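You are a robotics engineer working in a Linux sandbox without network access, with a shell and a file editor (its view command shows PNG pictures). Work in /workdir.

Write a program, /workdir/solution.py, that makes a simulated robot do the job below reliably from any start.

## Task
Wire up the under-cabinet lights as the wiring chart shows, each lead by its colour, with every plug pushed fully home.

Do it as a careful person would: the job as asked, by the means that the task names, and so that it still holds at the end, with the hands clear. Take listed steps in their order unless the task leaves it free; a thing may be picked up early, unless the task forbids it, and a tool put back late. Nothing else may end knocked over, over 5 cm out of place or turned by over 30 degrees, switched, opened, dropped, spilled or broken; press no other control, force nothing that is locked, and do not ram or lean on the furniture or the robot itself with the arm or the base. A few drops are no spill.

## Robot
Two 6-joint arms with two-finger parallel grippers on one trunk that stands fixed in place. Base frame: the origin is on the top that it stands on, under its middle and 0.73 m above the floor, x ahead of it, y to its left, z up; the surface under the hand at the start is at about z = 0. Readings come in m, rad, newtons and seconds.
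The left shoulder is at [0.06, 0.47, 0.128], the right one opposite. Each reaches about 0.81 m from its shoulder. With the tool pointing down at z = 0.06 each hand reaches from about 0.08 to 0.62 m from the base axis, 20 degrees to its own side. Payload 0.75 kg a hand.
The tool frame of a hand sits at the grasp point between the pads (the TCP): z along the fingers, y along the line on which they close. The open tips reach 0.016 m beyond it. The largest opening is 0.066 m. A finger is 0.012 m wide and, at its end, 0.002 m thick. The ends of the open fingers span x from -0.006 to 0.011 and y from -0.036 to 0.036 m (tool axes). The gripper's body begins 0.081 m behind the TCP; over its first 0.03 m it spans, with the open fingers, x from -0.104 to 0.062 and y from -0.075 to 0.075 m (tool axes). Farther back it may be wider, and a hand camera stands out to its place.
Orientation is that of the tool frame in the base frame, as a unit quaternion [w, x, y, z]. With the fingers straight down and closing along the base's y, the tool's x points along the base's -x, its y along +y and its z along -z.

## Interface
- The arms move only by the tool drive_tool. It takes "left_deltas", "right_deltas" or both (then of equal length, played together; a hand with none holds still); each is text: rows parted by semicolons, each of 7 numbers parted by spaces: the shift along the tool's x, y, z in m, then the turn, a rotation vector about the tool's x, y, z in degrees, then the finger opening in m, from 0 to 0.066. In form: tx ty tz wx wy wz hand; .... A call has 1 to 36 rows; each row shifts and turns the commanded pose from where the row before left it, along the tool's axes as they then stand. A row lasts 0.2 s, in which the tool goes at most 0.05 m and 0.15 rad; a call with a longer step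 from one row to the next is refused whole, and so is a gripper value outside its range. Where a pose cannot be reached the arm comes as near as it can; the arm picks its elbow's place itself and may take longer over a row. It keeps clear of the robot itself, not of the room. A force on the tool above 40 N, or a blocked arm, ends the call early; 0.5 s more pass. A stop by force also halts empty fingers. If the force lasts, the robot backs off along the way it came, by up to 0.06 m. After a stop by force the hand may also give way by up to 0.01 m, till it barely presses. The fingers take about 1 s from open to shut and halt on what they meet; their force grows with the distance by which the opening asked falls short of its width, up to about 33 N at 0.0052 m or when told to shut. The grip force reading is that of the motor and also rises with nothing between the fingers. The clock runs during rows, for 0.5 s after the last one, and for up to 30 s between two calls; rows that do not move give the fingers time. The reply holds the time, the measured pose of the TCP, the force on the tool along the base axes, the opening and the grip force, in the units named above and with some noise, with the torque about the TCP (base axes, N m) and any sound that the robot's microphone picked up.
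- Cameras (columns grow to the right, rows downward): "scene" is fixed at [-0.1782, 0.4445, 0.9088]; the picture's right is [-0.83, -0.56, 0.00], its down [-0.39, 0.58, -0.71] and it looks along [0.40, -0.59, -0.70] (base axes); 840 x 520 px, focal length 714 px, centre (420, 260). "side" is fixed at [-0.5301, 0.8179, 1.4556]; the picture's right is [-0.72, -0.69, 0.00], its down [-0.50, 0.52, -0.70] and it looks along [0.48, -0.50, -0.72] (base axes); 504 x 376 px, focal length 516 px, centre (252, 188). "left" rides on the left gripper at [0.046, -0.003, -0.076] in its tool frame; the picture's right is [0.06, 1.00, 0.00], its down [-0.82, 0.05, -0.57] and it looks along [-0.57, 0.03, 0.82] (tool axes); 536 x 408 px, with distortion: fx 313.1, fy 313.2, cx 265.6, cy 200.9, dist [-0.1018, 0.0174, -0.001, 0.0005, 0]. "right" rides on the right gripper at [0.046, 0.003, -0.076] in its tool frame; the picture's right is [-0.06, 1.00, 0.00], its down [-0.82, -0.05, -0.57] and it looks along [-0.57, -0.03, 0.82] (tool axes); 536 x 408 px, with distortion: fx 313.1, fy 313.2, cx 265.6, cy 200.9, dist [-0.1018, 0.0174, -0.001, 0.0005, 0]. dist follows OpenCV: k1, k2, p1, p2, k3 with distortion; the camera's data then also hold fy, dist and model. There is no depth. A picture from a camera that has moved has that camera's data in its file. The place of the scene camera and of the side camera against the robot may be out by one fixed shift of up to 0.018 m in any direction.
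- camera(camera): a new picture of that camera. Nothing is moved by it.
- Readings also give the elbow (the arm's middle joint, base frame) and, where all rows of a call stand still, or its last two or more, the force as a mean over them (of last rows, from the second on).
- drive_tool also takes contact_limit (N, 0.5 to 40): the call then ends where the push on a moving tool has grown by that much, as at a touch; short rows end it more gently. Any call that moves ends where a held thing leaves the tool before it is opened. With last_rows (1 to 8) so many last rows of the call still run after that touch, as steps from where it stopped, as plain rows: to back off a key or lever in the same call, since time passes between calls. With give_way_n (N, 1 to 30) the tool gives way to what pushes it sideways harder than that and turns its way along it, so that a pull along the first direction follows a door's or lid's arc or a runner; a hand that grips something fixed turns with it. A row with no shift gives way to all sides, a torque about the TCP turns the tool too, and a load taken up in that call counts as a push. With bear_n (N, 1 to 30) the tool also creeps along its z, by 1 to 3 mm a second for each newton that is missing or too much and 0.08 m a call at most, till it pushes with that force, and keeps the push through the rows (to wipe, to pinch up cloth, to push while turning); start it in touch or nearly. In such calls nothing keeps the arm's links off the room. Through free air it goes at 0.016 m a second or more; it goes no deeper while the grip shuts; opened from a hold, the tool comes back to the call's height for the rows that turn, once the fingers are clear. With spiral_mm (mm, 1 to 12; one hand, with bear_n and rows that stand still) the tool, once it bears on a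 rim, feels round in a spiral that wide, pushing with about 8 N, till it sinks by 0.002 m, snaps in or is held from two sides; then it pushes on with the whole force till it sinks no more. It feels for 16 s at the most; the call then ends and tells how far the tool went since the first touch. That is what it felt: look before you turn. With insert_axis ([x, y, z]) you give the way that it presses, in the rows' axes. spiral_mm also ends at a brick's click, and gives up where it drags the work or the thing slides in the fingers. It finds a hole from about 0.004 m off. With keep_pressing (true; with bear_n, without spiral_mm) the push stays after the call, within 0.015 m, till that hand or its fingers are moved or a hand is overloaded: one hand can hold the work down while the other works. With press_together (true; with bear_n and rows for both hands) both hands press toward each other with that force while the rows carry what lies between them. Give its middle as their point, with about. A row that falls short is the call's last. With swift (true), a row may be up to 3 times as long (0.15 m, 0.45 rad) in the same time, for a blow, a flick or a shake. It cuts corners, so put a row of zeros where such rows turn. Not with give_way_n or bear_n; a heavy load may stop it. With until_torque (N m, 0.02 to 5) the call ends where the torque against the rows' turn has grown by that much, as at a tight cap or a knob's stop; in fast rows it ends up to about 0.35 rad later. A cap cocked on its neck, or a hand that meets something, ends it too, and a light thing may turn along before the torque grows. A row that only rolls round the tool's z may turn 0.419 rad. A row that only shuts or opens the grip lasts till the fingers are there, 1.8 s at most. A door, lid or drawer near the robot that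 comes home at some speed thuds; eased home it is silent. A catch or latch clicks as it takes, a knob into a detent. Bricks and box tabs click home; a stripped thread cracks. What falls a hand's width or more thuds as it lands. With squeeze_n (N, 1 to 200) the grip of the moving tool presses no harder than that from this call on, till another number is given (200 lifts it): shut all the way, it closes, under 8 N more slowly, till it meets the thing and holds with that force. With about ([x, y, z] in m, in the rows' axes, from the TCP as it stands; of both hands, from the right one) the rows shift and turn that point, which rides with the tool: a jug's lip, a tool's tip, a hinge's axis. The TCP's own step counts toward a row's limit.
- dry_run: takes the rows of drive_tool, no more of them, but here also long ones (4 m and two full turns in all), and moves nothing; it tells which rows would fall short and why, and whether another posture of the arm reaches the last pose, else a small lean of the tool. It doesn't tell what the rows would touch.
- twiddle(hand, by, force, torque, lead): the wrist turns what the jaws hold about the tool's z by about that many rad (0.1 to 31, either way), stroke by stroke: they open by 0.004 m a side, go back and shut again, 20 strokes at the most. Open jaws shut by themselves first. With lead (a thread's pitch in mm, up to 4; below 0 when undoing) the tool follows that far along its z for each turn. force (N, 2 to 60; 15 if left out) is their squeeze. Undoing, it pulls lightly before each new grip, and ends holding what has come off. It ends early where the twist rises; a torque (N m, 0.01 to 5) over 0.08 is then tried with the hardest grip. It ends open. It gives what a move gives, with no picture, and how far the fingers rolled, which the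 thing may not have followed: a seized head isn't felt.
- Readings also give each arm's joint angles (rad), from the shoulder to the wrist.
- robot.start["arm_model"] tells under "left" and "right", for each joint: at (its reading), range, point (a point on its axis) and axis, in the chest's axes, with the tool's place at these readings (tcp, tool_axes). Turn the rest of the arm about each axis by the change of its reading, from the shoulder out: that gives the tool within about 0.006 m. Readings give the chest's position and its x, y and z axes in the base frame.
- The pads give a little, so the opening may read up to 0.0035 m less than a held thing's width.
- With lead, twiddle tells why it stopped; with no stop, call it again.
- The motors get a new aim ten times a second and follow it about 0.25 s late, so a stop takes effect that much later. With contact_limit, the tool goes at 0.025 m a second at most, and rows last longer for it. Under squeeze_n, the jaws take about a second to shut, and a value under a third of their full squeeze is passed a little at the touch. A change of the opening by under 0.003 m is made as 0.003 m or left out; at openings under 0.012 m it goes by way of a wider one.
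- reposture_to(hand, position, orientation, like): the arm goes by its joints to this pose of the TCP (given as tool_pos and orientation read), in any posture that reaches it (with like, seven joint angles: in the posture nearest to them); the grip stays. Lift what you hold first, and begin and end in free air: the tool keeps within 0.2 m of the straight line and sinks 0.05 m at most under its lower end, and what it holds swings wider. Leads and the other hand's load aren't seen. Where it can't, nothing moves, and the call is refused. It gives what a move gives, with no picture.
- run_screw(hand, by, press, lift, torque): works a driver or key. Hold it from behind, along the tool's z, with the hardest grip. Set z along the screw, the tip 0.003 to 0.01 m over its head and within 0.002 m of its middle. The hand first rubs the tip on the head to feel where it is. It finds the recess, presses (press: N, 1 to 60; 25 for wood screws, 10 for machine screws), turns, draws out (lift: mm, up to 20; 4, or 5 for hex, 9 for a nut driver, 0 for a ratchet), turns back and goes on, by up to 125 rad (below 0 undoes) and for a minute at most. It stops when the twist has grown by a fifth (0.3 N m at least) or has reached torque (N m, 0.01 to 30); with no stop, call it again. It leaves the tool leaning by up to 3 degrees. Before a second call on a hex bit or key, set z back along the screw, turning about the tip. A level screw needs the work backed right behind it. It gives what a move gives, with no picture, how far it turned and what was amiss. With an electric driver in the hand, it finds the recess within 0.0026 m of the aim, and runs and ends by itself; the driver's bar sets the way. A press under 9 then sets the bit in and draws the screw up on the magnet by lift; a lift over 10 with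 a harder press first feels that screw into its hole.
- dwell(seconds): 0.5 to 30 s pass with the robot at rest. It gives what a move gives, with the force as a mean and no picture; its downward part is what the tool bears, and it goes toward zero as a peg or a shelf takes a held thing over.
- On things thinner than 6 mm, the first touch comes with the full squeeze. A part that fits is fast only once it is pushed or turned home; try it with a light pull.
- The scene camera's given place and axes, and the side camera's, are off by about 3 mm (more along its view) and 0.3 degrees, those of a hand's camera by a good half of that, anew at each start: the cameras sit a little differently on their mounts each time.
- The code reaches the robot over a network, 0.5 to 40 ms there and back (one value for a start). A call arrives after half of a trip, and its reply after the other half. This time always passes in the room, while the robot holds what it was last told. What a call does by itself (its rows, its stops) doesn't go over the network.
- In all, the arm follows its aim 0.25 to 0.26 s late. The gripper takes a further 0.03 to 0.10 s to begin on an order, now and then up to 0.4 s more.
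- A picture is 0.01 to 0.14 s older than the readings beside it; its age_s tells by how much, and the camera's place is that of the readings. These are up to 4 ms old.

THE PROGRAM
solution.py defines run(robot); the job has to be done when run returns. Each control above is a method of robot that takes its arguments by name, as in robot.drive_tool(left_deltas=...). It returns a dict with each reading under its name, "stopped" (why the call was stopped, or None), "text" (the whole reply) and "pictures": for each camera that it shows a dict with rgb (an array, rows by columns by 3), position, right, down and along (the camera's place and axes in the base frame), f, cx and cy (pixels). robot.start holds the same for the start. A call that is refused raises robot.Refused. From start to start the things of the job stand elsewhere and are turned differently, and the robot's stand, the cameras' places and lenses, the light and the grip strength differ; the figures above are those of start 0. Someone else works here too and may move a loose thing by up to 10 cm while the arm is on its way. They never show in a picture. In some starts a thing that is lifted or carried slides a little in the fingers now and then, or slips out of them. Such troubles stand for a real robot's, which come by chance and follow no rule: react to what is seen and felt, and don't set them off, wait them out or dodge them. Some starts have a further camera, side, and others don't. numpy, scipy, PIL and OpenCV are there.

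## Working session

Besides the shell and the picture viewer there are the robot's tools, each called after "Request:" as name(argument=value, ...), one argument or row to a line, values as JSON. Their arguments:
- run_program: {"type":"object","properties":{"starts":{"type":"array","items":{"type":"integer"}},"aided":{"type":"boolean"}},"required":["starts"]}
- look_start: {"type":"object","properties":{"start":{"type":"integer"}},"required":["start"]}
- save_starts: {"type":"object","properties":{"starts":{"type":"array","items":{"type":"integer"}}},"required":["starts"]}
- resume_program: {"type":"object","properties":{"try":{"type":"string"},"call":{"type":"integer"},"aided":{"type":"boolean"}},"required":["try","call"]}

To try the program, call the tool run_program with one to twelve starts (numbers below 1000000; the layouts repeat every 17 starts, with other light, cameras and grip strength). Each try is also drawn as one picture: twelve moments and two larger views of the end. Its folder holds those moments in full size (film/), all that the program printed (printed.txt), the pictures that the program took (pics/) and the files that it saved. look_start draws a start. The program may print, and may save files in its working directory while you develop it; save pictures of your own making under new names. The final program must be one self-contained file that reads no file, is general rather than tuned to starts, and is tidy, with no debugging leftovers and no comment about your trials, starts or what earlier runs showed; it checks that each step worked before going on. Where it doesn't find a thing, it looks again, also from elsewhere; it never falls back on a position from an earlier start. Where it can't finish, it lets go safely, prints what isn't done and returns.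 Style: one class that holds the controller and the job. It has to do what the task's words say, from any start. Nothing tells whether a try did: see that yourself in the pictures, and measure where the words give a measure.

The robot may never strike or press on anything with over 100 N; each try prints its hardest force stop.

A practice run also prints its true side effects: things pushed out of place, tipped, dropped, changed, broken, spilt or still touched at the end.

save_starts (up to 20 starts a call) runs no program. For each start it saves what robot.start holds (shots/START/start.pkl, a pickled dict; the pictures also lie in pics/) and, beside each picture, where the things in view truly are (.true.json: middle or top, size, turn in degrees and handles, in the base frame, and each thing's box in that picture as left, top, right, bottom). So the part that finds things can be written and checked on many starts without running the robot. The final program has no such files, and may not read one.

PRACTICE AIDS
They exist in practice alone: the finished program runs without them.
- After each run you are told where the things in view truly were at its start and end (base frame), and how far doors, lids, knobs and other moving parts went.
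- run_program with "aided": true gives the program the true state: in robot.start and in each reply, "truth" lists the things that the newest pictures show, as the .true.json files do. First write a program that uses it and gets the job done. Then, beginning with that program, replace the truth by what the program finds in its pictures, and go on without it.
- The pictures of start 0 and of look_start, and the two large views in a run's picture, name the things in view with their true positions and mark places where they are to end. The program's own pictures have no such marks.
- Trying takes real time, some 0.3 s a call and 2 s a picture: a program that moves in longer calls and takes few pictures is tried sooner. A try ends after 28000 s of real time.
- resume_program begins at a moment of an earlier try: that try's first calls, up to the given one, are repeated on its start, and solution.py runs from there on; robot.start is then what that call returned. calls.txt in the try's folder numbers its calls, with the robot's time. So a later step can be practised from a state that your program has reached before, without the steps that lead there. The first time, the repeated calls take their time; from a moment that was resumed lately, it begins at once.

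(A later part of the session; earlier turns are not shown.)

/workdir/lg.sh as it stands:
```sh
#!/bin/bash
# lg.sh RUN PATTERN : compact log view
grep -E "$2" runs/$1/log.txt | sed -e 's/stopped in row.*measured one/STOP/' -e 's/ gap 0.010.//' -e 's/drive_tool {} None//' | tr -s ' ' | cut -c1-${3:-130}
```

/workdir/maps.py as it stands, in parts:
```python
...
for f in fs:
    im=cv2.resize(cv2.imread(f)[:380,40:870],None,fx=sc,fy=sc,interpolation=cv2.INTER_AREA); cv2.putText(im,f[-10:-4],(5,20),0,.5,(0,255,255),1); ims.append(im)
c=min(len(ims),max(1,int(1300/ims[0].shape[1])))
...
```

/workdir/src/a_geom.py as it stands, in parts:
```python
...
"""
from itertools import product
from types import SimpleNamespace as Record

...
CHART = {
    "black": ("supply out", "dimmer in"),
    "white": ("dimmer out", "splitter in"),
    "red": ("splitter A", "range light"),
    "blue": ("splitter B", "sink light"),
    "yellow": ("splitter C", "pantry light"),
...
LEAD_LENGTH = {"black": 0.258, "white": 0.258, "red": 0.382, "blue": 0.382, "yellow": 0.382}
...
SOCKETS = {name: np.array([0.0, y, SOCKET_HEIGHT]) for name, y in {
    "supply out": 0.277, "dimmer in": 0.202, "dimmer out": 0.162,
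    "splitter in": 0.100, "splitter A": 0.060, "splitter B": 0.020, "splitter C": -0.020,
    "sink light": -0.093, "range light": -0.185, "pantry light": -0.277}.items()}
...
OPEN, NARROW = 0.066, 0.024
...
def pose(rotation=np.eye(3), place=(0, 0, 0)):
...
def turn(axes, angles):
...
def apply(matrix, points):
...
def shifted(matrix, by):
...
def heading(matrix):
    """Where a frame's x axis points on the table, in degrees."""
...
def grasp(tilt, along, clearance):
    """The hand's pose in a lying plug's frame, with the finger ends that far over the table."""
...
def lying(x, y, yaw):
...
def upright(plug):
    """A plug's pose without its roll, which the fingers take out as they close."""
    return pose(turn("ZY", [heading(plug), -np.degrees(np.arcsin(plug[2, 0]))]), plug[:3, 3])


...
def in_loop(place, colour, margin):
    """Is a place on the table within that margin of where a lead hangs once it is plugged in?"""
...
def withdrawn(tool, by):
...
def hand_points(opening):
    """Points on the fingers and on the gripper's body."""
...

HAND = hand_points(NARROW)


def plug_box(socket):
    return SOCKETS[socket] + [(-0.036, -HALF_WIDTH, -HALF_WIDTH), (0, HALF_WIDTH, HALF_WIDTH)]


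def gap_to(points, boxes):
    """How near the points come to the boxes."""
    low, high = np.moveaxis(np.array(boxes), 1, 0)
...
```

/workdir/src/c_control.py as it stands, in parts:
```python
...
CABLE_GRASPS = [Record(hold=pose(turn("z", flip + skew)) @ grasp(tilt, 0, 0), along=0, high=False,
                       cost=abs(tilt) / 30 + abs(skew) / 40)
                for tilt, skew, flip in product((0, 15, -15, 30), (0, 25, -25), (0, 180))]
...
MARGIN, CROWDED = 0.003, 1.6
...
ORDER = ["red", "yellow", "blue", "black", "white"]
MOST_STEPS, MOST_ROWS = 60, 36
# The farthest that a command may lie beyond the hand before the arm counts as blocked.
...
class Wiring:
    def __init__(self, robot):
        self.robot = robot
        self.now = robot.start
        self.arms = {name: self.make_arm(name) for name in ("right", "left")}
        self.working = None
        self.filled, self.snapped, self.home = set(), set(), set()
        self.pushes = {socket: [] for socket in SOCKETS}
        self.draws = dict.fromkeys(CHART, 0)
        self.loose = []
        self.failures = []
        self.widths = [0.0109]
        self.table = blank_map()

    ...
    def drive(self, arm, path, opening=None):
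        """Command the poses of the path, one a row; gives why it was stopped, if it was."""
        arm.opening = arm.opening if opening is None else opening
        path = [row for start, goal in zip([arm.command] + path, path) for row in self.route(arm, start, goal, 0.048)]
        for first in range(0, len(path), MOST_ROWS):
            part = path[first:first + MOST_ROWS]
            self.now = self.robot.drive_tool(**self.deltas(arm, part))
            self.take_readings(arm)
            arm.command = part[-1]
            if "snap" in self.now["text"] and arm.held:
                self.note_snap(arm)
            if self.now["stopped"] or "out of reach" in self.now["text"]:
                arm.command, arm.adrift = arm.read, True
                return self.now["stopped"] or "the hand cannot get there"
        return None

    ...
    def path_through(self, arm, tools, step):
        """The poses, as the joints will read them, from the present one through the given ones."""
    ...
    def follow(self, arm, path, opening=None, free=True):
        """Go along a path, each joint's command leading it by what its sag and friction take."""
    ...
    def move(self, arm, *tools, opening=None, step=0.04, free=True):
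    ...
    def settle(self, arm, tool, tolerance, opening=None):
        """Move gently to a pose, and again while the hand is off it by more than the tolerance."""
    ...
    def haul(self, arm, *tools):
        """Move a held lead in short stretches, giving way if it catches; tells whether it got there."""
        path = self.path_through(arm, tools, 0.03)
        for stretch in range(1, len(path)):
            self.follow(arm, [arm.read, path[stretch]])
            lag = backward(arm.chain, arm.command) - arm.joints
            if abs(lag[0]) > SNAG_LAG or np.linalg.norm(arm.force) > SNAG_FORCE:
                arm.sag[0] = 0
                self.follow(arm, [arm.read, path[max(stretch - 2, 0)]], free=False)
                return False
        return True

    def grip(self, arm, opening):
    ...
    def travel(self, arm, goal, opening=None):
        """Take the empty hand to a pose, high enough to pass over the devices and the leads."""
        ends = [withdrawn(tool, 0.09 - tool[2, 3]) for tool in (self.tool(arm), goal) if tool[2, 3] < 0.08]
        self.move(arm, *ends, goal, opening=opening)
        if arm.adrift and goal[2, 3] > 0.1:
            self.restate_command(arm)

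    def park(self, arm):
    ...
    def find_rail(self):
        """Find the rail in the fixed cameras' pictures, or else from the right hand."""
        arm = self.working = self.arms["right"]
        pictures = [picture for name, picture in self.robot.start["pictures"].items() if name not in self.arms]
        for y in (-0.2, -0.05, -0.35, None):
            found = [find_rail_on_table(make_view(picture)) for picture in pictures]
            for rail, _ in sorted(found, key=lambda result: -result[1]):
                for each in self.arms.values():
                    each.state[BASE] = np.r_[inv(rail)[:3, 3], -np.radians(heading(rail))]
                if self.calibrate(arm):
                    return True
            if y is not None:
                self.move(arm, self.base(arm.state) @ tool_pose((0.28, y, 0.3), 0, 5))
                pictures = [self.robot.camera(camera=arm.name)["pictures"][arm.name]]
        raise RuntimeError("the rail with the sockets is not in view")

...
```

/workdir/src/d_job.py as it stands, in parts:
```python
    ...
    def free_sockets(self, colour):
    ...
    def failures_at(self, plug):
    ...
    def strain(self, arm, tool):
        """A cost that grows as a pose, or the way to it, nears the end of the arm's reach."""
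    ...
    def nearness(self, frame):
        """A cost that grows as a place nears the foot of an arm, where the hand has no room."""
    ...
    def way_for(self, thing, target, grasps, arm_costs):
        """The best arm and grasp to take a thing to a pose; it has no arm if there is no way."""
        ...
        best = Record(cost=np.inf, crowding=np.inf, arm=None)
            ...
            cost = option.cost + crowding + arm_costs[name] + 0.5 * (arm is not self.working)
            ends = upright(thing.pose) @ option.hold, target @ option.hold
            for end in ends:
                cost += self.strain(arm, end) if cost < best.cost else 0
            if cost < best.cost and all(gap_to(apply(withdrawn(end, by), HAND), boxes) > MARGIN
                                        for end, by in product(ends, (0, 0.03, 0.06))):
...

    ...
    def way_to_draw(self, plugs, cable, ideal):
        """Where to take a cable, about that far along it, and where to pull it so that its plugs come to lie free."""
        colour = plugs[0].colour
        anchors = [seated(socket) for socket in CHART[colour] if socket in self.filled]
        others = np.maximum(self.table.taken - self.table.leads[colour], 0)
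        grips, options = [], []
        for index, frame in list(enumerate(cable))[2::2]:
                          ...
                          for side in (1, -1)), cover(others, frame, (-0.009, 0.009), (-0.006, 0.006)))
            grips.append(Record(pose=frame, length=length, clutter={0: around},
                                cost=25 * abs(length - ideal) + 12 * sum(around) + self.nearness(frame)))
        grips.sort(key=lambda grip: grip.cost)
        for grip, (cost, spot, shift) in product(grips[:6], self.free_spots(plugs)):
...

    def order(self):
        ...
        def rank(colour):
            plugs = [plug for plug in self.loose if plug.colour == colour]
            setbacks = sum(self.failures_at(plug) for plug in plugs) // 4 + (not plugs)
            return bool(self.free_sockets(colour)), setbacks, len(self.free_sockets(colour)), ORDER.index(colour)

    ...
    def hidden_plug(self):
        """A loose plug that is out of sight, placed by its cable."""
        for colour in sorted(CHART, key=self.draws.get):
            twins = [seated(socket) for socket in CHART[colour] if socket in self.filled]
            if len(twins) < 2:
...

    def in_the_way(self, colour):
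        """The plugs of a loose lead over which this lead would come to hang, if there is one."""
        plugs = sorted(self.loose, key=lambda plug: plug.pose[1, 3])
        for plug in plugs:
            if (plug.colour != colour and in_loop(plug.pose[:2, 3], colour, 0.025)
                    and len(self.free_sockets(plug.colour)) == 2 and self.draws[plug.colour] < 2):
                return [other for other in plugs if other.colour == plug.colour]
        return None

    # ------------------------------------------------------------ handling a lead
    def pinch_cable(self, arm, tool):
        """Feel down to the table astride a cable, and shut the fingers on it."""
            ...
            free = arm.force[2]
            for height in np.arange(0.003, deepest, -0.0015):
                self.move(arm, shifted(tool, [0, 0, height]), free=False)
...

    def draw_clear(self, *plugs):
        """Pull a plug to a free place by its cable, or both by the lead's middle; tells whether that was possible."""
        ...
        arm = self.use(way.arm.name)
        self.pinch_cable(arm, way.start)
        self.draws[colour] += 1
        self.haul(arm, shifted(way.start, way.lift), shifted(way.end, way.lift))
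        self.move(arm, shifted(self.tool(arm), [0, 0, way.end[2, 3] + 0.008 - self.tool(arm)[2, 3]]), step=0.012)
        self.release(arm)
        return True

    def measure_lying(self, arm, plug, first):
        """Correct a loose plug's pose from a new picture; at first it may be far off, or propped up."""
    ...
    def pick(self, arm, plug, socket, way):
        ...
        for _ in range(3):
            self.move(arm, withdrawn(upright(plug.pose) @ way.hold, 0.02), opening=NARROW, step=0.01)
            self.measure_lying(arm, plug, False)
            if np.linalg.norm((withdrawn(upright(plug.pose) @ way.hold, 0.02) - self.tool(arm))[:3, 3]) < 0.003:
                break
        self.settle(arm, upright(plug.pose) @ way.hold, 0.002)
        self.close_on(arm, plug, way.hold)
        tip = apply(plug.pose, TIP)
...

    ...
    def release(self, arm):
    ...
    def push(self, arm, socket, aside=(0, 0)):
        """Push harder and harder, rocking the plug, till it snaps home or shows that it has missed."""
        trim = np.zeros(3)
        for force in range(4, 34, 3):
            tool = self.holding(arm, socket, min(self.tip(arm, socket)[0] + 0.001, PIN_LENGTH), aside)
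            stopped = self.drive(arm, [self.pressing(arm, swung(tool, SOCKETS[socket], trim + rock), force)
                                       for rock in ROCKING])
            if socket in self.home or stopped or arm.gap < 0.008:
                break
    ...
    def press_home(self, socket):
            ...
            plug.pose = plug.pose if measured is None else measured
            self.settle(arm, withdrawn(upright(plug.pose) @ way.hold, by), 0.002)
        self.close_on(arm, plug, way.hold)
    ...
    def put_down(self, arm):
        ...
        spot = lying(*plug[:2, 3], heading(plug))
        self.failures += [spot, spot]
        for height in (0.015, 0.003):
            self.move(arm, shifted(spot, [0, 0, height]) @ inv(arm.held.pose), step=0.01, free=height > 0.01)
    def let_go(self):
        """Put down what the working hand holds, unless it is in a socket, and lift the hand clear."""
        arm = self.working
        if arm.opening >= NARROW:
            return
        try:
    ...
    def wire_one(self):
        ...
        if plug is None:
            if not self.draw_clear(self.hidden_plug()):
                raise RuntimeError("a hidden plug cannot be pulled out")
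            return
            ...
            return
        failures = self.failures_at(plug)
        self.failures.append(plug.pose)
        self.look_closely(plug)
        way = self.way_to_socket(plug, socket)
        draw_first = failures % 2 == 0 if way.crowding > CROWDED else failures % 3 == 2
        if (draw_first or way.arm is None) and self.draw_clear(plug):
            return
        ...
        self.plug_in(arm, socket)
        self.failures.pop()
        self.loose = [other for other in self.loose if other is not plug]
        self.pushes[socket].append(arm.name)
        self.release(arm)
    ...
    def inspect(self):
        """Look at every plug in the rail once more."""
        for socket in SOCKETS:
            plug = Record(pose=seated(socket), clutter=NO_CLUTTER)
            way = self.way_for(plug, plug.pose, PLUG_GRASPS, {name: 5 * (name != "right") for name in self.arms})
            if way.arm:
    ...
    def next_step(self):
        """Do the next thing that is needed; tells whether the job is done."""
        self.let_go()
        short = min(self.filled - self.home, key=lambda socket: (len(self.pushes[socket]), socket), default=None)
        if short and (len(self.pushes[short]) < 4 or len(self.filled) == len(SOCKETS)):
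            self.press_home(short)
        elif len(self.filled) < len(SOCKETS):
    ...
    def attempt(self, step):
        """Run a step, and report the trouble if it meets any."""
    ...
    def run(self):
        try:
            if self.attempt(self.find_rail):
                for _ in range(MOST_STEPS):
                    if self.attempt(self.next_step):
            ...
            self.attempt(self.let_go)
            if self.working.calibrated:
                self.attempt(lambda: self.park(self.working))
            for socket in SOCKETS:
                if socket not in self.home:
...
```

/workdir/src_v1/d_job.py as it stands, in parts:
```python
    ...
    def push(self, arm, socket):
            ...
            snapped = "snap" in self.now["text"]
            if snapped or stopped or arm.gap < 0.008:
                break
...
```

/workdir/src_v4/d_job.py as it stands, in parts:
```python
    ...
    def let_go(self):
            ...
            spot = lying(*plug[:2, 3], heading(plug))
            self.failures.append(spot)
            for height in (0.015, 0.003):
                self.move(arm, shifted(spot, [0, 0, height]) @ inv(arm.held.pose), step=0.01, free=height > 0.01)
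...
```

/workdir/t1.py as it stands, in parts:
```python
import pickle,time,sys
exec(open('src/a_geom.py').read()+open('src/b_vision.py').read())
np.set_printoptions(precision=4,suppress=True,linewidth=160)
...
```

```bash
cd /workdir; cp -r src src_v5; python3 - <<'E'
def sub(p,pairs):
    s=open(p).read()
    for a,b in pairs:
        assert s.count(a)==1,(p,s.count(a),a)
        s=s.replace(a,b)
    open(p,'w').write(s)
sub('src/a_geom.py',[
('from itertools import product\n','from collections import Counter\nfrom itertools import product\n'),
('''    """A plug's pose without its roll, which the fingers take out as they close."""
    return pose(turn("ZY", [heading(plug), -np.degrees(np.arcsin(plug[2, 0]))]), plug[:3, 3])
''','''    """A plug's pose without as much of its roll as the fingers take out when they close."""
    yaw, pitch, roll = Rotation.from_matrix(plug[:3, :3]).as_euler("ZYX", degrees=True)
    roll = (roll + 45) % 90 - 45
    return pose(turn("ZYX", [yaw, pitch, np.sign(roll) * np.clip(abs(roll) - 12, 0, 20)]), plug[:3, 3])
'''),
('''HAND = hand_points(NARROW)

''','''HAND = hand_points(NARROW)


def astride(plug, hold):
    """The hand's pose for a hold on a plug, drawn back if a finger would meet the table."""
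    tool = upright(plug) @ hold
    return withdrawn(tool, max(-apply(tool, HAND)[:, 2].min(), 0))

'''),
])
sub('src/c_control.py',[
('MOST_STEPS, MOST_ROWS = 60, 36','MOST_STEPS, MOST_ROWS = 80, 36'),
('''        self.draws = dict.fromkeys(CHART, 0)
''','''        self.setbacks, self.draws = Counter(), Counter()
        self.tugged = False
'''),
('''                arm.command, arm.adrift = arm.read, True
''','''                arm.command, arm.adrift, self.tugged = arm.read, True, True
'''),
('''        path = self.path_through(arm, tools, 0.03)
        for stretch''','''        path = self.path_through(arm, tools, 0.02 if self.filled else 0.035)
        for stretch'''),
('''                arm.sag[0] = 0
                self.follow(arm, [arm.read, path[max(stretch - 2, 0)]], free=False)
''','''                arm.sag[0], self.tugged = 0, True
                self.follow(arm, [arm.read, path[max(stretch - 3, 0)]], free=False)
'''),
('''        """Take the empty hand to a pose, high enough to pass over the devices and the leads."""
''','''        """Take the empty hand to a pose, high enough to pass over the devices and the leads."""
        if arm.adrift and self.tool(arm)[2, 3] > 0.055:
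            # A cable that has caught round a finger falls off when the hand opens at rest.
            self.grip(arm, OPEN)
'''),
('''        arm = self.working = self.arms["right"]
        pictures =''','''        arm = self.working
        self.park(self.arms["left"])
        pictures ='''),
('''        self.working = None
''','''        self.working = self.arms["right"]
'''),
])
sub('src/d_job.py',[
('''            ends = upright(thing.pose) @ option.hold, target @ option.hold
            for end in ends:
                cost += self.strain(arm, end) if cost < best.cost else 0
''','''            if cost >= best.cost:
                continue
            ends = astride(thing.pose, option.hold), target @ option.hold
            cost += sum(self.strain(arm, end) for end in ends)
'''),
('''            grips.append(Record(pose=frame, length=length, clutter={0: around},
                                cost=25 * abs(length - ideal) + 12 * sum(around) + self.nearness(frame)))
''','''            grip = Record(pose=frame, length=length, clutter={0: around})
            grip.cost = 25 * abs(length - ideal) + 12 * sum(around) + self.nearness(frame) + 2 * self.failures_at(grip)
            grips.append(grip)
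'''),
('''            plugs = [plug for plug in self.loose if plug.colour == colour]
            setbacks = sum(self.failures_at(plug) for plug in plugs) // 4 + (not plugs)
''','''            setbacks = self.setbacks[colour] // 4 + all(plug.colour != colour for plug in self.loose)
'''),
('''        for colour in sorted(CHART, key=self.draws.get):
            twins''','''        for colour in sorted(CHART, key=lambda colour: self.setbacks[colour]):
            twins'''),
('''        """The plugs of a loose lead over which this lead would come to hang, if there is one."""
        plugs = sorted(self.loose, key=lambda plug: plug.pose[1, 3])
        for plug in plugs:
            if (plug.colour != colour and in_loop(plug.pose[:2, 3], colour, 0.025)
                    and len(self.free_sockets(plug.colour)) == 2 and self.draws[plug.colour] < 2):
                return [other for other in plugs if other.colour == plug.colour]
        return None
''','''        """The plugs of a loose lead over which this one would come to hang, or its own if it may be trapped."""
        plugs = sorted(self.loose, key=lambda plug: plug.pose[1, 3])
        wired = [lead for lead in CHART if not self.free_sockets(lead)]
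        for plug in plugs:
            loops = [(lead, -0.01) for lead in wired] if plug.colour == colour else [(colour, 0.025)]
            if (any(in_loop(plug.pose[:2, 3], *loop) for loop in loops)
                    and len(self.free_sockets(plug.colour)) == 2 and self.draws[plug.colour, colour] < 2):
                self.draws[plug.colour, colour] += 1
                return [other for other in plugs if other.colour == plug.colour]
        return None
'''),
('''            for height in np.arange(0.003, deepest, -0.0015):''','''            for height in np.arange(0.0045, deepest, -0.0015):'''),
('''        colour = plugs[0].colour
        self.draws[colour] += 1
        ideal = LEAD_LENGTH[colour] / 2 if len(plugs) == 2 else 0.06
''','''        ideal = LEAD_LENGTH[plugs[0].colour] / 2 if len(plugs) == 2 else 0.06
'''),
('''        self.pinch_cable(arm, way.start)
        self.draws[colour] += 1
        self.haul(arm, shifted(way.start, way.lift), shifted(way.end, way.lift))
''','''        self.failures.append(way.start)
        self.pinch_cable(arm, way.start)
        if self.haul(arm, shifted(way.start, way.lift), shifted(way.end, way.lift)):
            self.failures.pop()
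'''),
('''        self.release(arm)
        return True
''','''        self.release(arm)
        self.grip(arm, OPEN)
        return True
'''),
('''            self.move(arm, withdrawn(upright(plug.pose) @ way.hold, 0.02), opening=NARROW, step=0.01)
            self.measure_lying(arm, plug, False)
            if np.linalg.norm((withdrawn(upright(plug.pose) @ way.hold, 0.02) - self.tool(arm))[:3, 3]) < 0.003:
                break
        self.settle(arm, upright(plug.pose) @ way.hold, 0.002)
''','''            self.move(arm, withdrawn(astride(plug.pose, way.hold), 0.02), opening=NARROW, step=0.01)
            self.measure_lying(arm, plug, False)
            if np.linalg.norm((withdrawn(astride(plug.pose, way.hold), 0.02) - self.tool(arm))[:3, 3]) < 0.003:
                break
        self.settle(arm, astride(plug.pose, way.hold), 0.002)
'''),
('''        """Push harder and harder, rocking the plug, till it snaps home or shows that it has missed."""
        trim = np.zeros(3)
        for force in range(4, 34, 3):
''','''        """Push harder and harder, rocking the plug, till it has missed, or once more after it has snapped home."""
        trim = np.zeros(3)
        for force in range(4, 34, 3):
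            snapped = socket in self.home
'''),
('''            if socket in self.home or stopped or arm.gap < 0.008:''','''            if snapped or stopped or arm.gap < 0.008:'''),
('''withdrawn(upright(plug.pose) @ way.hold, by), 0.002)''','''withdrawn(astride(plug.pose, way.hold), by), 0.002)'''),
('''        self.failures += [spot, spot]
''','''        self.failures.append(spot)
'''),
('''            if not self.draw_clear(self.hidden_plug()):
''','''            plug = self.hidden_plug()
            self.setbacks[plug.colour] += 1
            if not self.draw_clear(plug):
'''),
('''        failures = self.failures_at(plug)
        self.failures.append(plug.pose)
''','''        setbacks = self.setbacks[plug.colour]
        self.setbacks[plug.colour] += 1
        self.failures.append(plug.pose)
'''),
('''        draw_first = failures % 2 == 0 if way.crowding > CROWDED else failures % 3 == 2
''','''        draw_first = setbacks % 2 == 0 if way.crowding > CROWDED else setbacks % 3 == 2
'''),
('''        self.failures.pop()
        self.loose =''','''        self.failures.pop()
        self.setbacks[plug.colour] = 0
        self.loose ='''),
('''        """Look at every plug in the rail once more."""
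        for socket in SOCKETS:
''','''        """Look at every plug in the rail once more."""
        self.tugged = False
        for socket in [socket for socket in SOCKETS if socket in self.filled]:
'''),
('''        self.let_go()
        short =''','''        self.let_go()
        if self.tugged:
            self.inspect()
        short ='''),
('''            if self.attempt(self.find_rail):
''','''            if any(self.attempt(self.find_rail) for _ in range(3)):
'''),
('''            if self.working.calibrated:
                self.attempt(lambda: self.park(self.working))
''','''            self.attempt(lambda: self.park(self.working))
'''),
])
E
python3 build.py dev/full.py; python3 - <<'E'
from lib import *
for r in (0,10,27,33,45,53,-33,90,100):
    P=pose(turn("ZYX",[30,3,r]),(0,0,.0075)); h=grasp(25,-.002,.001)
    T=astride(P,h); print(r,Rotation.from_matrix(upright(P)[:3,:3]).as_euler("ZYX",degrees=True),(T-upright(P)@h)[:3,3],apply(T,HAND)[:,2].min())
for g in CABLE_GRASPS[::6]: print(apply(lying(0,0,0)@g.hold,HAND)[:,2].min())
E
```

```text
0 [30.  3.  0.] [0. 0. 0.] 0.00276668337748227
10 [30.  3.  0.] [0. 0. 0.] 0.0027666833774822736
27 [30.  3. 15.] [-0.0002 -0.0003  0.0008] -8.941377106630802e-05
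33 [30.  3. 20.] [-0.0003 -0.0009  0.0017] -0.0002488087016554591
45 [ 30.   3. -20.] [-0.0009  0.0002  0.0017] -0.0002488087016554591
53 [ 30.   3. -20.] [-0.0009  0.0002  0.0017] -0.0002488087016554591
-33 [ 30.   3. -20.] [-0.0009  0.0002  0.0017] -0.0002488087016554591
90 [30.  3.  0.] [0. 0. 0.] 0.0027666833774822736
100 [30.  3.  0.] [0. 0. 0.] 0.0027666833774822736
0.0
3.469446951953614e-18
3.469446951953614e-18
0.0
```

Request:
run_program(
  starts=[134,151,168,185,139,142,148,152],
  aided=true,
)

```text
start 134: the program ran to its end; ended at 1592 s after 1209 calls; force stops 1, the hardest at 40 N; side effects: none; picture: runs/015_start134/film.png
truly, at the start (base frame, m): black lead middle [0.319, -0.082, 0.003]; black plug middle [0.399, -0.08, 0.006], turned -108.0 degrees; black plug middle [0.384, -0.13, 0.006], turned -107.0 degrees; white lead middle [0.214, -0.01, 0.003]; white plug middle [0.281, 0.035, 0.006], turned -75.0 degrees; white plug middle [0.294, -0.015, 0.006], turned -75.0 degrees; red lead middle [0.321, -0.416, 0.003]; red plug middle [0.429, -0.441, 0.006], turned -119.0 degrees; red plug middle [0.408, -0.491, 0.006], turned -115.0 degrees; blue lead middle [0.325, -0.135, 0.003]; blue plug middle [0.428, -0.179, 0.006], turned -127.0 degrees; blue plug middle [0.397, -0.221, 0.006], turned -127.0 degrees; yellow lead middle [0.268, -0.399, 0.005]; yellow plug middle [0.353, -0.323, 0.006], turned -60.0 degrees; yellow plug middle [0.376, -0.373, 0.006], turned -63.0 degrees; hot water header middle [0.409, 0.527, 0.026], turned -90.0 degrees
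truly, at the end (base frame, m): black lead middle [0.423, -0.016, 0.015]; black plug middle [0.441, -0.03, 0.026], turned -90.0 degrees; black plug middle [0.441, 0.045, 0.026], turned -89.0 degrees; white lead middle [0.411, -0.152, 0.028]; white plug middle [0.441, -0.071, 0.026], turned -85.0 degrees; white plug middle [0.441, -0.133, 0.026], turned -86.0 degrees; red lead middle [0.352, -0.295, 0.01]; red plug middle [0.441, -0.172, 0.026], turned -90.0 degrees; red plug middle [0.441, -0.417, 0.026], turned -91.0 degrees; blue lead middle [0.335, -0.268, 0.013]; blue plug middle [0.441, -0.211, 0.026], turned -94.0 degrees; blue plug middle [0.441, -0.325, 0.026], turned -90.0 degrees; yellow lead middle [0.357, -0.381, 0.016]; yellow plug middle [0.441, -0.509, 0.026], turned 89.0 degrees; yellow plug middle [0.441, -0.252, 0.026], turned 91.0 degrees; blue handled valve middle [0.314, 0.3, 0.03], turned -102.0 degrees
Trouble: stopped in row 2 (right hand): the force on the tool passed its limit at 40 N (the readings are from after the stop); the commanded pose is now the measured one
Trouble: the fingers hold more than the blue plug
Trouble: the pin does not find the socket 'supply out'

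start 151: the program ran to its end; ended at 1150 s after 858 calls; force stops 0; side effects: none; picture: runs/015_start151/film.png
truly, at the start (base frame, m): black lead middle [0.319, -0.082, 0.003]; black plug middle [0.399, -0.08, 0.006], turned -108.0 degrees; black plug middle [0.384, -0.13, 0.006], turned -107.0 degrees; white lead middle [0.214, -0.01, 0.003]; white plug middle [0.281, 0.035, 0.006], turned -75.0 degrees; white plug middle [0.294, -0.015, 0.006], turned -75.0 degrees; red lead middle [0.321, -0.416, 0.003]; red plug middle [0.429, -0.441, 0.006], turned -119.0 degrees; red plug middle [0.408, -0.491, 0.006], turned -115.0 degrees; blue lead middle [0.325, -0.135, 0.003]; blue plug middle [0.428, -0.179, 0.006], turned -127.0 degrees; blue plug middle [0.397, -0.221, 0.006], turned -127.0 degrees; yellow lead middle [0.268, -0.399, 0.005]; yellow plug middle [0.353, -0.323, 0.006], turned -60.0 degrees; yellow plug middle [0.376, -0.373, 0.006], turned -63.0 degrees; hot water header middle [0.409, 0.527, 0.026], turned -90.0 degrees
truly, at the end (base frame, m): black lead middle [0.411, -0.008, 0.014]; black plug middle [0.441, -0.03, 0.026], turned -90.0 degrees; black plug middle [0.441, 0.045, 0.026], turned -90.0 degrees; white lead middle [0.368, -0.097, 0.021]; white plug middle [0.441, -0.07, 0.026], turned 56.0 degrees; white plug middle [0.441, -0.132, 0.026], turned 18.0 degrees; red lead middle [0.352, -0.295, 0.01]; red plug middle [0.441, -0.172, 0.026], turned -89.0 degrees; red plug middle [0.441, -0.417, 0.026], turned -91.0 degrees; blue lead middle [0.337, -0.253, 0.012]; blue plug middle [0.441, -0.212, 0.026], turned -90.0 degrees; blue plug middle [0.441, -0.325, 0.026], turned -91.0 degrees; yellow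 lead middle [0.378, -0.381, 0.019]; yellow plug middle [0.441, -0.509, 0.026], turned -92.0 degrees; yellow plug middle [0.441, -0.252, 0.026], turned -89.0 degrees; blue handled valve middle [0.314, 0.3, 0.03], turned -102.0 degrees
Trouble: the hand cannot get there

start 168: the program ran to its end; ended at 1404 s after 978 calls; force stops 1, the hardest at 40 N; side effects: none; picture: runs/015_start168/film.png
truly, at the start (base frame, m): black lead middle [0.319, -0.082, 0.003]; black plug middle [0.399, -0.08, 0.006], turned -108.0 degrees; black plug middle [0.384, -0.13, 0.006], turned -107.0 degrees; white lead middle [0.214, -0.01, 0.003]; white plug middle [0.281, 0.035, 0.006], turned -75.0 degrees; white plug middle [0.294, -0.015, 0.006], turned -75.0 degrees; red lead middle [0.321, -0.416, 0.003]; red plug middle [0.429, -0.441, 0.006], turned -119.0 degrees; red plug middle [0.408, -0.491, 0.006], turned -115.0 degrees; blue lead middle [0.325, -0.135, 0.003]; blue plug middle [0.428, -0.179, 0.006], turned -127.0 degrees; blue plug middle [0.397, -0.221, 0.006], turned -127.0 degrees; yellow lead middle [0.268, -0.399, 0.005]; yellow plug middle [0.353, -0.323, 0.006], turned -60.0 degrees; yellow plug middle [0.376, -0.373, 0.006], turned -63.0 degrees; hot water header middle [0.409, 0.527, 0.026], turned -90.0 degrees
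truly, at the end (base frame, m): black lead middle [0.367, 0.011, 0.013]; black plug middle [0.441, 0.045, 0.026], turned -90.0 degrees; black plug middle [0.441, -0.03, 0.026], turned -90.0 degrees; white lead middle [0.367, -0.102, 0.021]; white plug middle [0.441, -0.07, 0.026], turned 45.0 degrees; white plug middle [0.441, -0.132, 0.026], turned -30.0 degrees; red lead middle [0.353, -0.296, 0.009]; red plug middle [0.441, -0.172, 0.026], turned -90.0 degrees; red plug middle [0.441, -0.417, 0.026], turned -91.0 degrees; blue lead middle [0.339, -0.254, 0.011]; blue plug middle [0.441, -0.212, 0.026], turned -90.0 degrees; blue plug middle [0.441, -0.325, 0.026], turned -91.0 degrees; yellow lead middle [0.368, -0.379, 0.02]; yellow plug middle [0.441, -0.509, 0.026], turned -90.0 degrees; yellow plug middle [0.441, -0.252, 0.026], turned 91.0 degrees; blue handled valve middle [0.314, 0.3, 0.03], turned -102.0 degrees
Trouble: stopped in row 3 (right hand): the force on the tool passed its limit at 40 N (the readings are from after the stop); the commanded pose is now the measured one
Trouble: the fingers hold more than the blue plug

start 185: the program ran to its end; ended at 3737 s after 2736 calls; force stops 8, the hardest at 41 N; side effects: none; picture: runs/015_start185/film.png
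truly, at the start (base frame, m): black lead middle [0.319, -0.082, 0.003]; black plug middle [0.399, -0.08, 0.006], turned -108.0 degrees; black plug middle [0.384, -0.13, 0.006], turned -107.0 degrees; white lead middle [0.214, -0.01, 0.003]; white plug middle [0.281, 0.035, 0.006], turned -75.0 degrees; white plug middle [0.294, -0.015, 0.006], turned -75.0 degrees; red lead middle [0.321, -0.416, 0.003]; red plug middle [0.429, -0.441, 0.006], turned -119.0 degrees; red plug middle [0.408, -0.491, 0.006], turned -115.0 degrees; blue lead middle [0.325, -0.135, 0.003]; blue plug middle [0.428, -0.179, 0.006], turned -127.0 degrees; blue plug middle [0.397, -0.221, 0.006], turned -127.0 degrees; yellow lead middle [0.268, -0.399, 0.005]; yellow plug middle [0.353, -0.323, 0.006], turned -60.0 degrees; yellow plug middle [0.376, -0.373, 0.006], turned -63.0 degrees; hot water header middle [0.409, 0.527, 0.026], turned -90.0 degrees
truly, at the end (base frame, m): black lead middle [0.346, -0.029, 0.012]; black plug middle [0.44, 0.044, 0.026], turned -87.0 degrees; black plug middle [0.368, -0.101, 0.009], turned -109.0 degrees; white lead middle [0.428, -0.073, 0.029]; white plug middle [0.441, -0.07, 0.026], turned -90.0 degrees; white plug middle [0.44, -0.132, 0.026], turned -90.0 degrees; red lead middle [0.352, -0.295, 0.011]; red plug middle [0.441, -0.172, 0.026], turned -89.0 degrees; red plug middle [0.441, -0.417, 0.026], turned -91.0 degrees; blue lead middle [0.335, -0.267, 0.014]; blue plug middle [0.441, -0.212, 0.026], turned -90.0 degrees; blue plug middle [0.441, -0.325, 0.026], turned -90.0 degrees; yellow lead middle [0.38, -0.384, 0.019]; yellow plug middle [0.441, -0.509, 0.026], turned -91.0 degrees; yellow plug middle [0.441, -0.252, 0.026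], turned -89.0 degrees; blue handled valve middle [0.314, 0.3, 0.03], turned -102.0 degrees
 N (the readings are from after the stop); the commanded pose is now the measured one
Trouble: the fingers have missed the cable
Trouble: the fingers have missed the cable
Trouble: the fingers have missed the cable
Trouble: the fingers have missed the cable
Trouble: stopped in row 3 (right hand): the force on the tool passed its limit at 40 N (the readings are from after the stop); the commanded pose is now the measured one
Trouble: the fingers have missed the cable
Trouble: stopped in row 3 (right hand): the force on the tool passed its limit at 40 N (the readings are from after the stop); the commanded pose is now the measured one
Trouble: the fingers hold more than the white plug
Trouble: the fingers have missed the cable
Trouble: stopped in row 4 (right hand): the force on the tool passed its limit at 40 N (the readings are from after the stop); the commanded pose is now the measured one
Trouble: the fingers have missed the black plug
Trouble: the fingers have missed the black plug
Trouble: the fingers have missed the black plug
Trouble: the fingers have missed the black plug
Trouble: the fingers have missed the black plug
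Trouble: the fingers have missed the black plug
Trouble: the fingers have missed the black plug
Trouble: the fingers have missed the black plug
Trouble: the fingers have missed the black plug
Trouble: the fingers have missed the black plug
Trouble: the fingers have missed the black plug
Trouble: the fingers have missed the black plug
Trouble: the fingers have missed the black plug
Trouble: the fingers have missed the black plug
Trouble: the fingers have missed the black plug
Trouble: the fingers have missed the black plug
Trouble: the fingers have missed the black plug
Trouble: the fingers have missed the black plug
Trouble: the fingers have missed the black plug
Trouble: the fingers have missed the black plug
Trouble: the fingers have missed the black plug
Trouble: the fingers have missed the black plug
Trouble: the fingers have missed the black plug
Trouble: the fingers have missed the black plug
Trouble: the fingers have missed the black plug
Trouble: the fingers have missed the black plug
Trouble: the fingers have missed the black plug
Trouble: the fingers have missed the black plug
Trouble: the fingers have missed the black plug
Trouble: the fingers have missed the black plug
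Trouble: the fingers have missed the black plug
Trouble: the fingers have missed the black plug
Not done: the black lead is not fully home in 'dimmer in'.

start 139: the program ran to its end; ended at 1163 s after 842 calls; force stops 0; side effects: none; picture: runs/015_start139/film.png
truly, at the start (base frame, m): black lead middle [0.325, 0.018, 0.003]; black plug middle [0.401, 0.045, 0.006], turned -89.0 degrees; black plug middle [0.402, -0.007, 0.006], turned -89.0 degrees; white lead middle [0.347, 0.132, 0.003]; white plug middle [0.427, 0.145, 0.006], turned -99.0 degrees; white plug middle [0.418, 0.094, 0.006], turned -99.0 degrees; red lead middle [0.294, -0.458, 0.002]; red plug middle [0.405, -0.438, 0.006], turned -93.0 degrees; red plug middle [0.403, -0.49, 0.006], turned -93.0 degrees; blue lead middle [0.279, -0.25, 0.002]; blue plug middle [0.355, -0.167, 0.006], turned -56.0 degrees; blue plug middle [0.384, -0.21, 0.006], turned -56.0 degrees; yellow lead middle [0.287, -0.351, 0.002]; yellow plug middle [0.371, -0.276, 0.006], turned -62.0 degrees; yellow plug middle [0.396, -0.321, 0.006], turned -62.0 degrees; copper hammer arrester middle [0.465, 0.349, 0.05], turned -90.0 degrees
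truly, at the end (base frame, m): black lead middle [0.366, 0.057, 0.016]; black plug middle [0.441, 0.095, 0.026], turned -90.0 degrees; black plug middle [0.441, 0.02, 0.026], turned -90.0 degrees; white lead middle [0.365, -0.05, 0.016]; white plug middle [0.441, -0.02, 0.026], turned -90.0 degrees; white plug middle [0.441, -0.082, 0.026], turned -90.0 degrees; red lead middle [0.352, -0.245, 0.011]; red plug middle [0.441, -0.122, 0.026], turned -89.0 degrees; red plug middle [0.441, -0.367, 0.026], turned -91.0 degrees; blue lead middle [0.415, -0.243, 0.015]; blue plug middle [0.441, -0.275, 0.026], turned 90.0 degrees; blue plug middle [0.441, -0.162, 0.026], turned 90.0 degrees; yellow lead middle [0.394, -0.329, 0.017]; yellow plug middle [0.441, -0.202, 0.026], turned 91.0 degrees; yellow plug middle [0.441, -0.459, 0.026], turned 89.0 degrees; blue handled valve middle [0.314, 0.35, 0.03], turned -102.0 degrees

start 142: the program ran to its end; ended at 1007 s after 738 calls; force stops 0; side effects: none; picture: runs/015_start142/film.png
truly, at the start (base frame, m): black lead middle [0.312, -0.049, 0.003]; black plug middle [0.392, -0.035, 0.006], turned -98.0 degrees; black plug middle [0.384, -0.086, 0.006], turned -98.0 degrees; white lead middle [0.299, 0.047, 0.003]; white plug middle [0.364, 0.095, 0.006], turned -73.0 degrees; white plug middle [0.38, 0.045, 0.006], turned -73.0 degrees; red lead middle [0.218, -0.34, 0.003]; red plug middle [0.328, -0.37, 0.006], turned -117.0 degrees; red plug middle [0.3, -0.415, 0.006], turned -117.0 degrees; blue lead middle [0.273, -0.12, 0.002]; blue plug middle [0.384, -0.136, 0.006], turned -112.0 degrees; blue plug middle [0.365, -0.184, 0.006], turned -112.0 degrees; yellow lead middle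 [0.21, -0.263, 0.003]; yellow plug middle [0.317, -0.225, 0.006], turned -82.0 degrees; yellow plug middle [0.321, -0.276, 0.006], turned -84.0 degrees; copper hammer arrester middle [0.465, 0.349, 0.05], turned -90.0 degrees
truly, at the end (base frame, m): black lead middle [0.366, 0.057, 0.017]; black plug middle [0.441, 0.095, 0.026], turned -90.0 degrees; black plug middle [0.441, 0.02, 0.026], turned -90.0 degrees; white lead middle [0.365, -0.051, 0.019]; white plug middle [0.441, -0.02, 0.027], turned -90.0 degrees; white plug middle [0.441, -0.082, 0.026], turned -90.0 degrees; red lead middle [0.351, -0.253, 0.011]; red plug middle [0.44, -0.123, 0.026], turned -88.0 degrees; red plug middle [0.441, -0.366, 0.026], turned -92.0 degrees; blue lead middle [0.334, -0.22, 0.013]; blue plug middle [0.441, -0.162, 0.026], turned -90.0 degrees; blue plug middle [0.441, -0.275, 0.026], turned -90.0 degrees; yellow lead middle [0.368, -0.33, 0.023]; yellow plug middle [0.441, -0.202, 0.026], turned 90.0 degrees; yellow plug middle [0.441, -0.459, 0.026], turned 90.0 degrees; blue handled valve middle [0.314, 0.35, 0.03], turned -102.0 degrees

start 148: the program ran to its end; ended at 882 s after 656 calls; force stops 0; side effects: none; picture: runs/015_start148/film.png
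truly, at the start (base frame, m): black lead middle [0.313, -0.069, 0.003]; black plug middle [0.369, -0.01, 0.006], turned -62.0 degrees; black plug middle [0.393, -0.056, 0.006], turned -61.0 degrees; white lead middle [0.28, 0.062, 0.003]; white plug middle [0.354, 0.095, 0.006], turned -85.0 degrees; white plug middle [0.359, 0.043, 0.006], turned -85.0 degrees; red lead middle [0.296, -0.423, 0.002]; red plug middle [0.409, -0.449, 0.006], turned -117.0 degrees; red plug middle [0.38, -0.493, 0.006], turned -111.0 degrees; blue lead middle [0.278, -0.254, 0.002]; blue plug middle [0.353, -0.17, 0.006], turned -55.0 degrees; blue plug middle [0.383, -0.213, 0.006], turned -55.0 degrees; yellow lead middle [0.263, -0.397, 0.003]; yellow plug middle [0.367, -0.353, 0.006], turned -81.0 degrees; yellow plug middle [0.376, -0.406, 0.006], turned -81.0 degrees; hot water header middle [0.409, 0.527, 0.026], turned -90.0 degrees
truly, at the end (base frame, m): black lead middle [0.366, 0.008, 0.016]; black plug middle [0.441, 0.045, 0.026], turned -91.0 degrees; black plug middle [0.441, -0.03, 0.026], turned -90.0 degrees; white lead middle [0.366, -0.1, 0.017]; white plug middle [0.441, -0.07, 0.026], turned -90.0 degrees; white plug middle [0.441, -0.132, 0.026], turned -90.0 degrees; red lead middle [0.352, -0.294, 0.011]; red plug middle [0.441, -0.172, 0.026], turned -89.0 degrees; red plug middle [0.441, -0.417, 0.026], turned -90.0 degrees; blue lead middle [0.334, -0.27, 0.012]; blue plug middle [0.441, -0.212, 0.026], turned -91.0 degrees; blue plug middle [0.441, -0.325, 0.026], turned -90.0 degrees; yellow lead middle [0.355, -0.38, 0.012]; yellow plug middle [0.441, -0.252, 0.026], turned -89.0 degrees; yellow plug middle [0.441, -0.509, 0.026], turned -90.0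 degrees; blue handled valve middle [0.314, 0.3, 0.03], turned -102.0 degrees

start 152: the program ran to its end; ended at 1502 s after 1064 calls; force stops 0; side effects: none; picture: runs/015_start152/film.png
truly, at the start (base frame, m): black lead middle [0.236, -0.141, 0.003]; black plug middle [0.313, -0.117, 0.006], turned -91.0 degrees; black plug middle [0.312, -0.169, 0.006], turned -91.0 degrees; white lead middle [0.254, 0.018, 0.003]; white plug middle [0.333, 0.038, 0.006], turned -94.0 degrees; white plug middle [0.329, -0.014, 0.006], turned -94.0 degrees; red lead middle [0.322, -0.436, 0.002]; red plug middle [0.432, -0.411, 0.006], turned -90.0 degrees; red plug middle [0.432, -0.463, 0.006], turned -90.0 degrees; blue lead middle [0.306, -0.132, 0.006]; blue plug middle [0.415, -0.16, 0.006], turned -123.0 degrees; blue plug middle [0.386, -0.203, 0.006], turned -123.0 degrees; yellow lead middle [0.266, -0.273, 0.002]; yellow plug middle [0.377, -0.259, 0.006], turned -96.0 degrees; yellow plug middle [0.372, -0.311, 0.006], turned -96.0 degrees; copper hammer arrester middle [0.465, 0.349, 0.05], turned -90.0 degrees
truly, at the end (base frame, m): black lead middle [0.367, 0.062, 0.013]; black plug middle [0.441, 0.095, 0.025], turned -90.0 degrees; black plug middle [0.441, 0.02, 0.026], turned -90.0 degrees; white lead middle [0.365, -0.051, 0.018]; white plug middle [0.441, -0.02, 0.026], turned -90.0 degrees; white plug middle [0.441, -0.082, 0.026], turned -90.0 degrees; red lead middle [0.352, -0.249, 0.012]; red plug middle [0.44, -0.123, 0.026], turned -87.0 degrees; red plug middle [0.441, -0.367, 0.026], turned -90.0 degrees; blue lead middle [0.337, -0.234, 0.014]; blue plug middle [0.44, -0.163, 0.025], turned -88.0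 degrees; blue plug middle [0.441, -0.275, 0.026], turned -90.0 degrees; yellow lead middle [0.356, -0.331, 0.013]; yellow plug middle [0.441, -0.202, 0.026], turned -90.0 degrees; yellow plug middle [0.441, -0.459, 0.026], turned -90.0 degrees; blue handled valve middle [0.314, 0.35, 0.03], turned -102.0 degrees
Trouble: the fingers have missed the cable
Trouble: the black plug is no longer where it was
```

```bash
cd /workdir; diff -rq src src_v5; for r in 139 142 148 152; do echo == $r; ./lg.sh 015_start$r "CHOOSE|DRAW|TROUBLE|SNAG|PUSHED|PRESS|HIDDEN|END|SHORT|EMPTY" 120 | grep -v "PUSHED.*True" | sed -e 's/cable [0-9]* ideal//' -e 's/ tilt.*cost/ c/' ; done
```

```text
Files src/a_geom.py and src_v5/a_geom.py differ
Files src/c_control.py and src_v5/c_control.py differ
Files src/d_job.py and src_v5/d_job.py differ
== 139
17 CHOOSE red (-48,-256,-3) splitter A
20 DRAW yellow (-58,-139,30)  191 [-217.8 -217.1 15.8] -> [-399.6 55.8 15.8] right tilt -15 [6.4 0.0 9.8]
64 CHOOSE red (-48,-256,-3) splitter A
69 DRAW blue (-94,-31,9)  191 [-235.3 -54.1 16.0] -> [-339.1 41.8 16.0] right c 
107 CHOOSE red (-49,-256,-3) splitter A
112 DRAW blue (-202,11,-18)  191 [-337.3 43.7 15.8] -> [-333.9 149.4 15.8] right tilt -15 [6.4 0.0 9.8] c
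149 CHOOSE red (-48,-256,-3) splitter A
210 CHOOSE red (-73,-211,-66) range light
272 CHOOSE yellow (-297,-28,-63) pantry light
333 CHOOSE yellow (-168,-21,96) splitter C
338 DRAW yellow (-168,-21,96)  60 [-161.4 -109.2 18.1] -> [-39.0 -133.5 18.1] right tilt -27 [2.5 1.1 12.
388 CHOOSE yellow (-95,-59,102) splitter C
391 DRAW blue (-96,-85,-36)  191 [-127.8 -61.9 16.0] -> [-252.2 -62.4 16.0] right tilt 0 [3.7 0.0 10.0] c
433 CHOOSE yellow (-110,-64,75) splitter C
480 CHOOSE blue (-205,-20,120) splitter B
532 CHOOSE blue (-216,-46,-177) sink light
598 CHOOSE black (-54,227,0) supply out
600 DRAW white (-33,276,-9)  129 [-151.3 310.1 16.0] -> [-312.0 298.4 16.0] left tilt 0 [3.7 0.0 10.0] co
636 CHOOSE black (-54,227,0) supply out
677 CHOOSE black (-51,184,-30) dimmer in
717 CHOOSE white (-202,257,-9) splitter in
766 CHOOSE white (-155,242,93) dimmer out
END 10 10 calls 842 clock 1162.6 cpu 171
== 142
17 CHOOSE red (-126,-188,-27) splitter A
22 DRAW yellow (-134,-95,6)  191 [-312.4 -103.7 16.0] -> [-382.1 -72.2 16.0] right tilt 0 [3.7 0.0 10.0] 
50 CHOOSE red (-125,-188,-30) splitter A
53 DRAW blue (-89,-3,-21)  191 [-252.9 83.4 17.7] -> [-391.9 22.2 17.7] right tilt -15 [-0.7 0.0 11.7] co
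78 CHOOSE red (-125,-188,-30) splitter A
128 CHOOSE red (-156,-208,-75) range light
135 DRAW yellow (-170,-62,9)  191 [-352.3 -66.1 16.0] -> [-411.3 -110.8 16.0] right tilt 0 [-3.7 0.0 10.0
173 CHOOSE red (-196,-173,-45) range light
217 CHOOSE yellow (-95,-134,24) pantry light
222 DRAW yellow (-95,-134,24)  191 [-241.8 -211.8 16.0] -> [-379.5 -80.3 16.0] right tilt 0 [3.7 0.0 10.0
254 CHOOSE yellow (-246,-33,36) splitter C
298 CHOOSE yellow (-149,-118,-96) pantry light
303 DRAW yellow (-149,-118,-93)  60 [-146.6 -86.8 16.0] -> [-232.5 -121.7 16.0] right tilt 0 [3.7 0.0 10.
316 SNAG
332 CHOOSE yellow (-166,-127,-105) pantry light
384 CHOOSE blue (-221,-1,12) sink light
430 CHOOSE blue (-194,62,78) splitter B
479 CHOOSE black (-62,147,-9) supply out
482 DRAW white (-74,227,18)  129 [-197.7 212.4 17.7] -> [-313.4 252.6 17.7] right tilt -15 [-0.7 0.0 11.7
507 CHOOSE black (-63,147,-9) supply out
559 CHOOSE black (-83,151,-57) dimmer in
610 CHOOSE white (-189,233,3) splitter in
658 CHOOSE white (-163,241,99) dimmer out
END 10 10 calls 738 clock 1006.5 cpu 133
== 148
17 CHOOSE red (-46,-216,-27) splitter A
29 DRAW yellow (-78,-174,9)  191 [-258.7 -152.8 15.8] -> [-440.0 -42.6 15.8] right tilt 15 [-6.4 0.0 9.8]
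70 CHOOSE red (-45,-217,-24) splitter A
73 DRAW blue (-72,19,36)  191 [-224.1 -75.0 16.0] -> [-380.6 39.0 16.0] right c 
115 CHOOSE red (-45,-217,-24) splitter A
175 CHOOSE red (-83,-208,-66) range light
237 CHOOSE yellow (-275,-70,-24) splitter C
288 CHOOSE yellow (-248,-142,-99) pantry light
339 CHOOSE blue (-169,-110,-21) sink light
380 CHOOSE blue (-199,65,81) splitter B
424 CHOOSE black (-88,221,27) supply out
427 DRAW white (-95,275,6)  129 [-215.9 279.7 15.8] -> [-310.2 295.2 15.8] right tilt -15 [6.4 0.0 9.8] c
450 CHOOSE black (-88,222,30) supply out
499 CHOOSE black (-59,190,-33) dimmer in
539 CHOOSE white (-193,268,-9) splitter in
590 CHOOSE white (-155,243,93) dimmer out
END 10 10 calls 656 clock 882.3 cpu 119
== 152
17 CHOOSE red (-21,-228,0) splitter A
20 DRAW yellow (-83,-129,-6)  191 [-262.8 -92.8 16.0] -> [-385.5 -99.6 16.0] right tilt 0 [-3.7 0.0 10.0]
46 CHOOSE red (-21,-228,0) splitter A
49 DRAW blue (-68,-22,-33)  191 [-213.7 47.1 16.0] -> [-366.9 -3.5 16.0] right c
74 CHOOSE red (-21,-228,0) splitter A
79 DRAW black (-151,12,21)  129 [-281.8 -18.2 18.1] -> [-320.9 241.6 18.1] right tilt -30 [2.7 -0.0 12.1]
130 CHOOSE red (-21,-228,0) splitter A
184 CHOOSE red (-47,-208,-60) range light
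249 CHOOSE yellow (-214,-72,-6) splitter C
306 CHOOSE yellow (-184,-147,-63) pantry light
380 CHOOSE blue (-209,-26,-48) sink light
449 CHOOSE blue (-237,174,87) splitter B
494 CHOOSE black (-131,-10,-138) supply out
496 DRAW black (-86,-13,-147)  129 TROUBLE impossible
501 DRAW black (-130,-9,-135)  60 [-63.2 70.1 16.0] -> [-337.6 -9.6 16.0] right tilt 0 [3.4 -1.6 10.0] co
522 TROUBLE in pinch_cable the fingers have missed the cable
526 CHOOSE black (-135,-11,-141) supply out
531 DRAW black (-98,-21,-150)  129 [-40.3 20.4 18.1] -> [-304.7 -16.5 18.1] right tilt -30 [2.7 -0.0 12.1
541 SNAG
587 CHOOSE black (-133,-8,-135) supply out
590 DRAW white (-125,170,-15)  129 [-243.3 215.8 17.7] -> [-313.2 196.2 17.7] right tilt -15 [-0.7 0.0 11
627 CHOOSE black (-133,-8,-135) supply out
632 DRAW black (-135,-13,-138)  60 [-75.7 38.5 16.0] -> [-299.3 -10.5 16.0] right tilt 0 [-3.7 0.0 10.0] 
645 SNAG
677 CHOOSE black (-141,-15,-138) supply out
683 TROUBLE in look_closely the black plug is no longer where it was
713 CHOOSE black (-96,14,21) supply out
720 DRAW black (-100,-9,30)  60 [-157.7 -16.7 16.0] -> [-290.6 -7.4 16.0] right c
744 CHOOSE white (-193,171,0) splitter in
789 CHOOSE white (-172,230,99) dimmer out
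837 CHOOSE black (-246,-6,-141) supply out
842 DRAW black (-247,-6,-141)  60 [-200.8 36.2 16.0] -> [-222.6 -113.2 16.0] right tilt 0 [-3.7 0.0 10.0]
867 CHOOSE black (-101,-70,-48) supply out
872 DRAW black (-101,-70,-48)  60 [-122.2 -47.0 16.0] -> [-259.3 -72.5 16.0] right tilt 0 [3.7 0.0 10.0] 
896 CHOOSE black (-237,-94,-42) supply out
903 DRAW black (-238,-94,-42)  60 [-280.2 -58.9 16.0] -> [-229.2 15.3 16.0] right tilt 0 [3.7 0.0 10.0] c
927 CHOOSE black (-194,-27,-54) supply out
990 CHOOSE black (-142,117,-102) dimmer in
END 10 10 calls 1064 clock 1502.0 cpu 228
```

```bash
cd /workdir; sed -i 's/\[:380,40:870\]/[:440,60:820]/' maps.py; python3 - <<'E'
import glob,cv2,numpy as np
ims=[]
for r,b in (('015_start139',600),('015_start152',720)):
    for f in sorted(glob.glob(f'runs/{r}/map_*_s.png')):
        if int(f.split('_')[-2])<=b:
            im=cv2.resize(cv2.imread(f)[:400,130:830],None,fx=.45,fy=.45,interpolation=cv2.INTER_AREA); cv2.putText(im,r[-3:]+' '+f[-10:-6],(5,20),0,.5,(0,255,255),1); ims.append(im)
while len(ims)%4: ims.append(0*ims[0])
cv2.imwrite('v/s.png',np.vstack([np.hstack(ims[i:i+4]) for i in range(0,len(ims),4)]))
E
diff <(sed -n '/def free_spots/,/def order/p' src_v4/d_job.py) /dev/null | cut -c3- | head -70
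```

```text
(no output)
```

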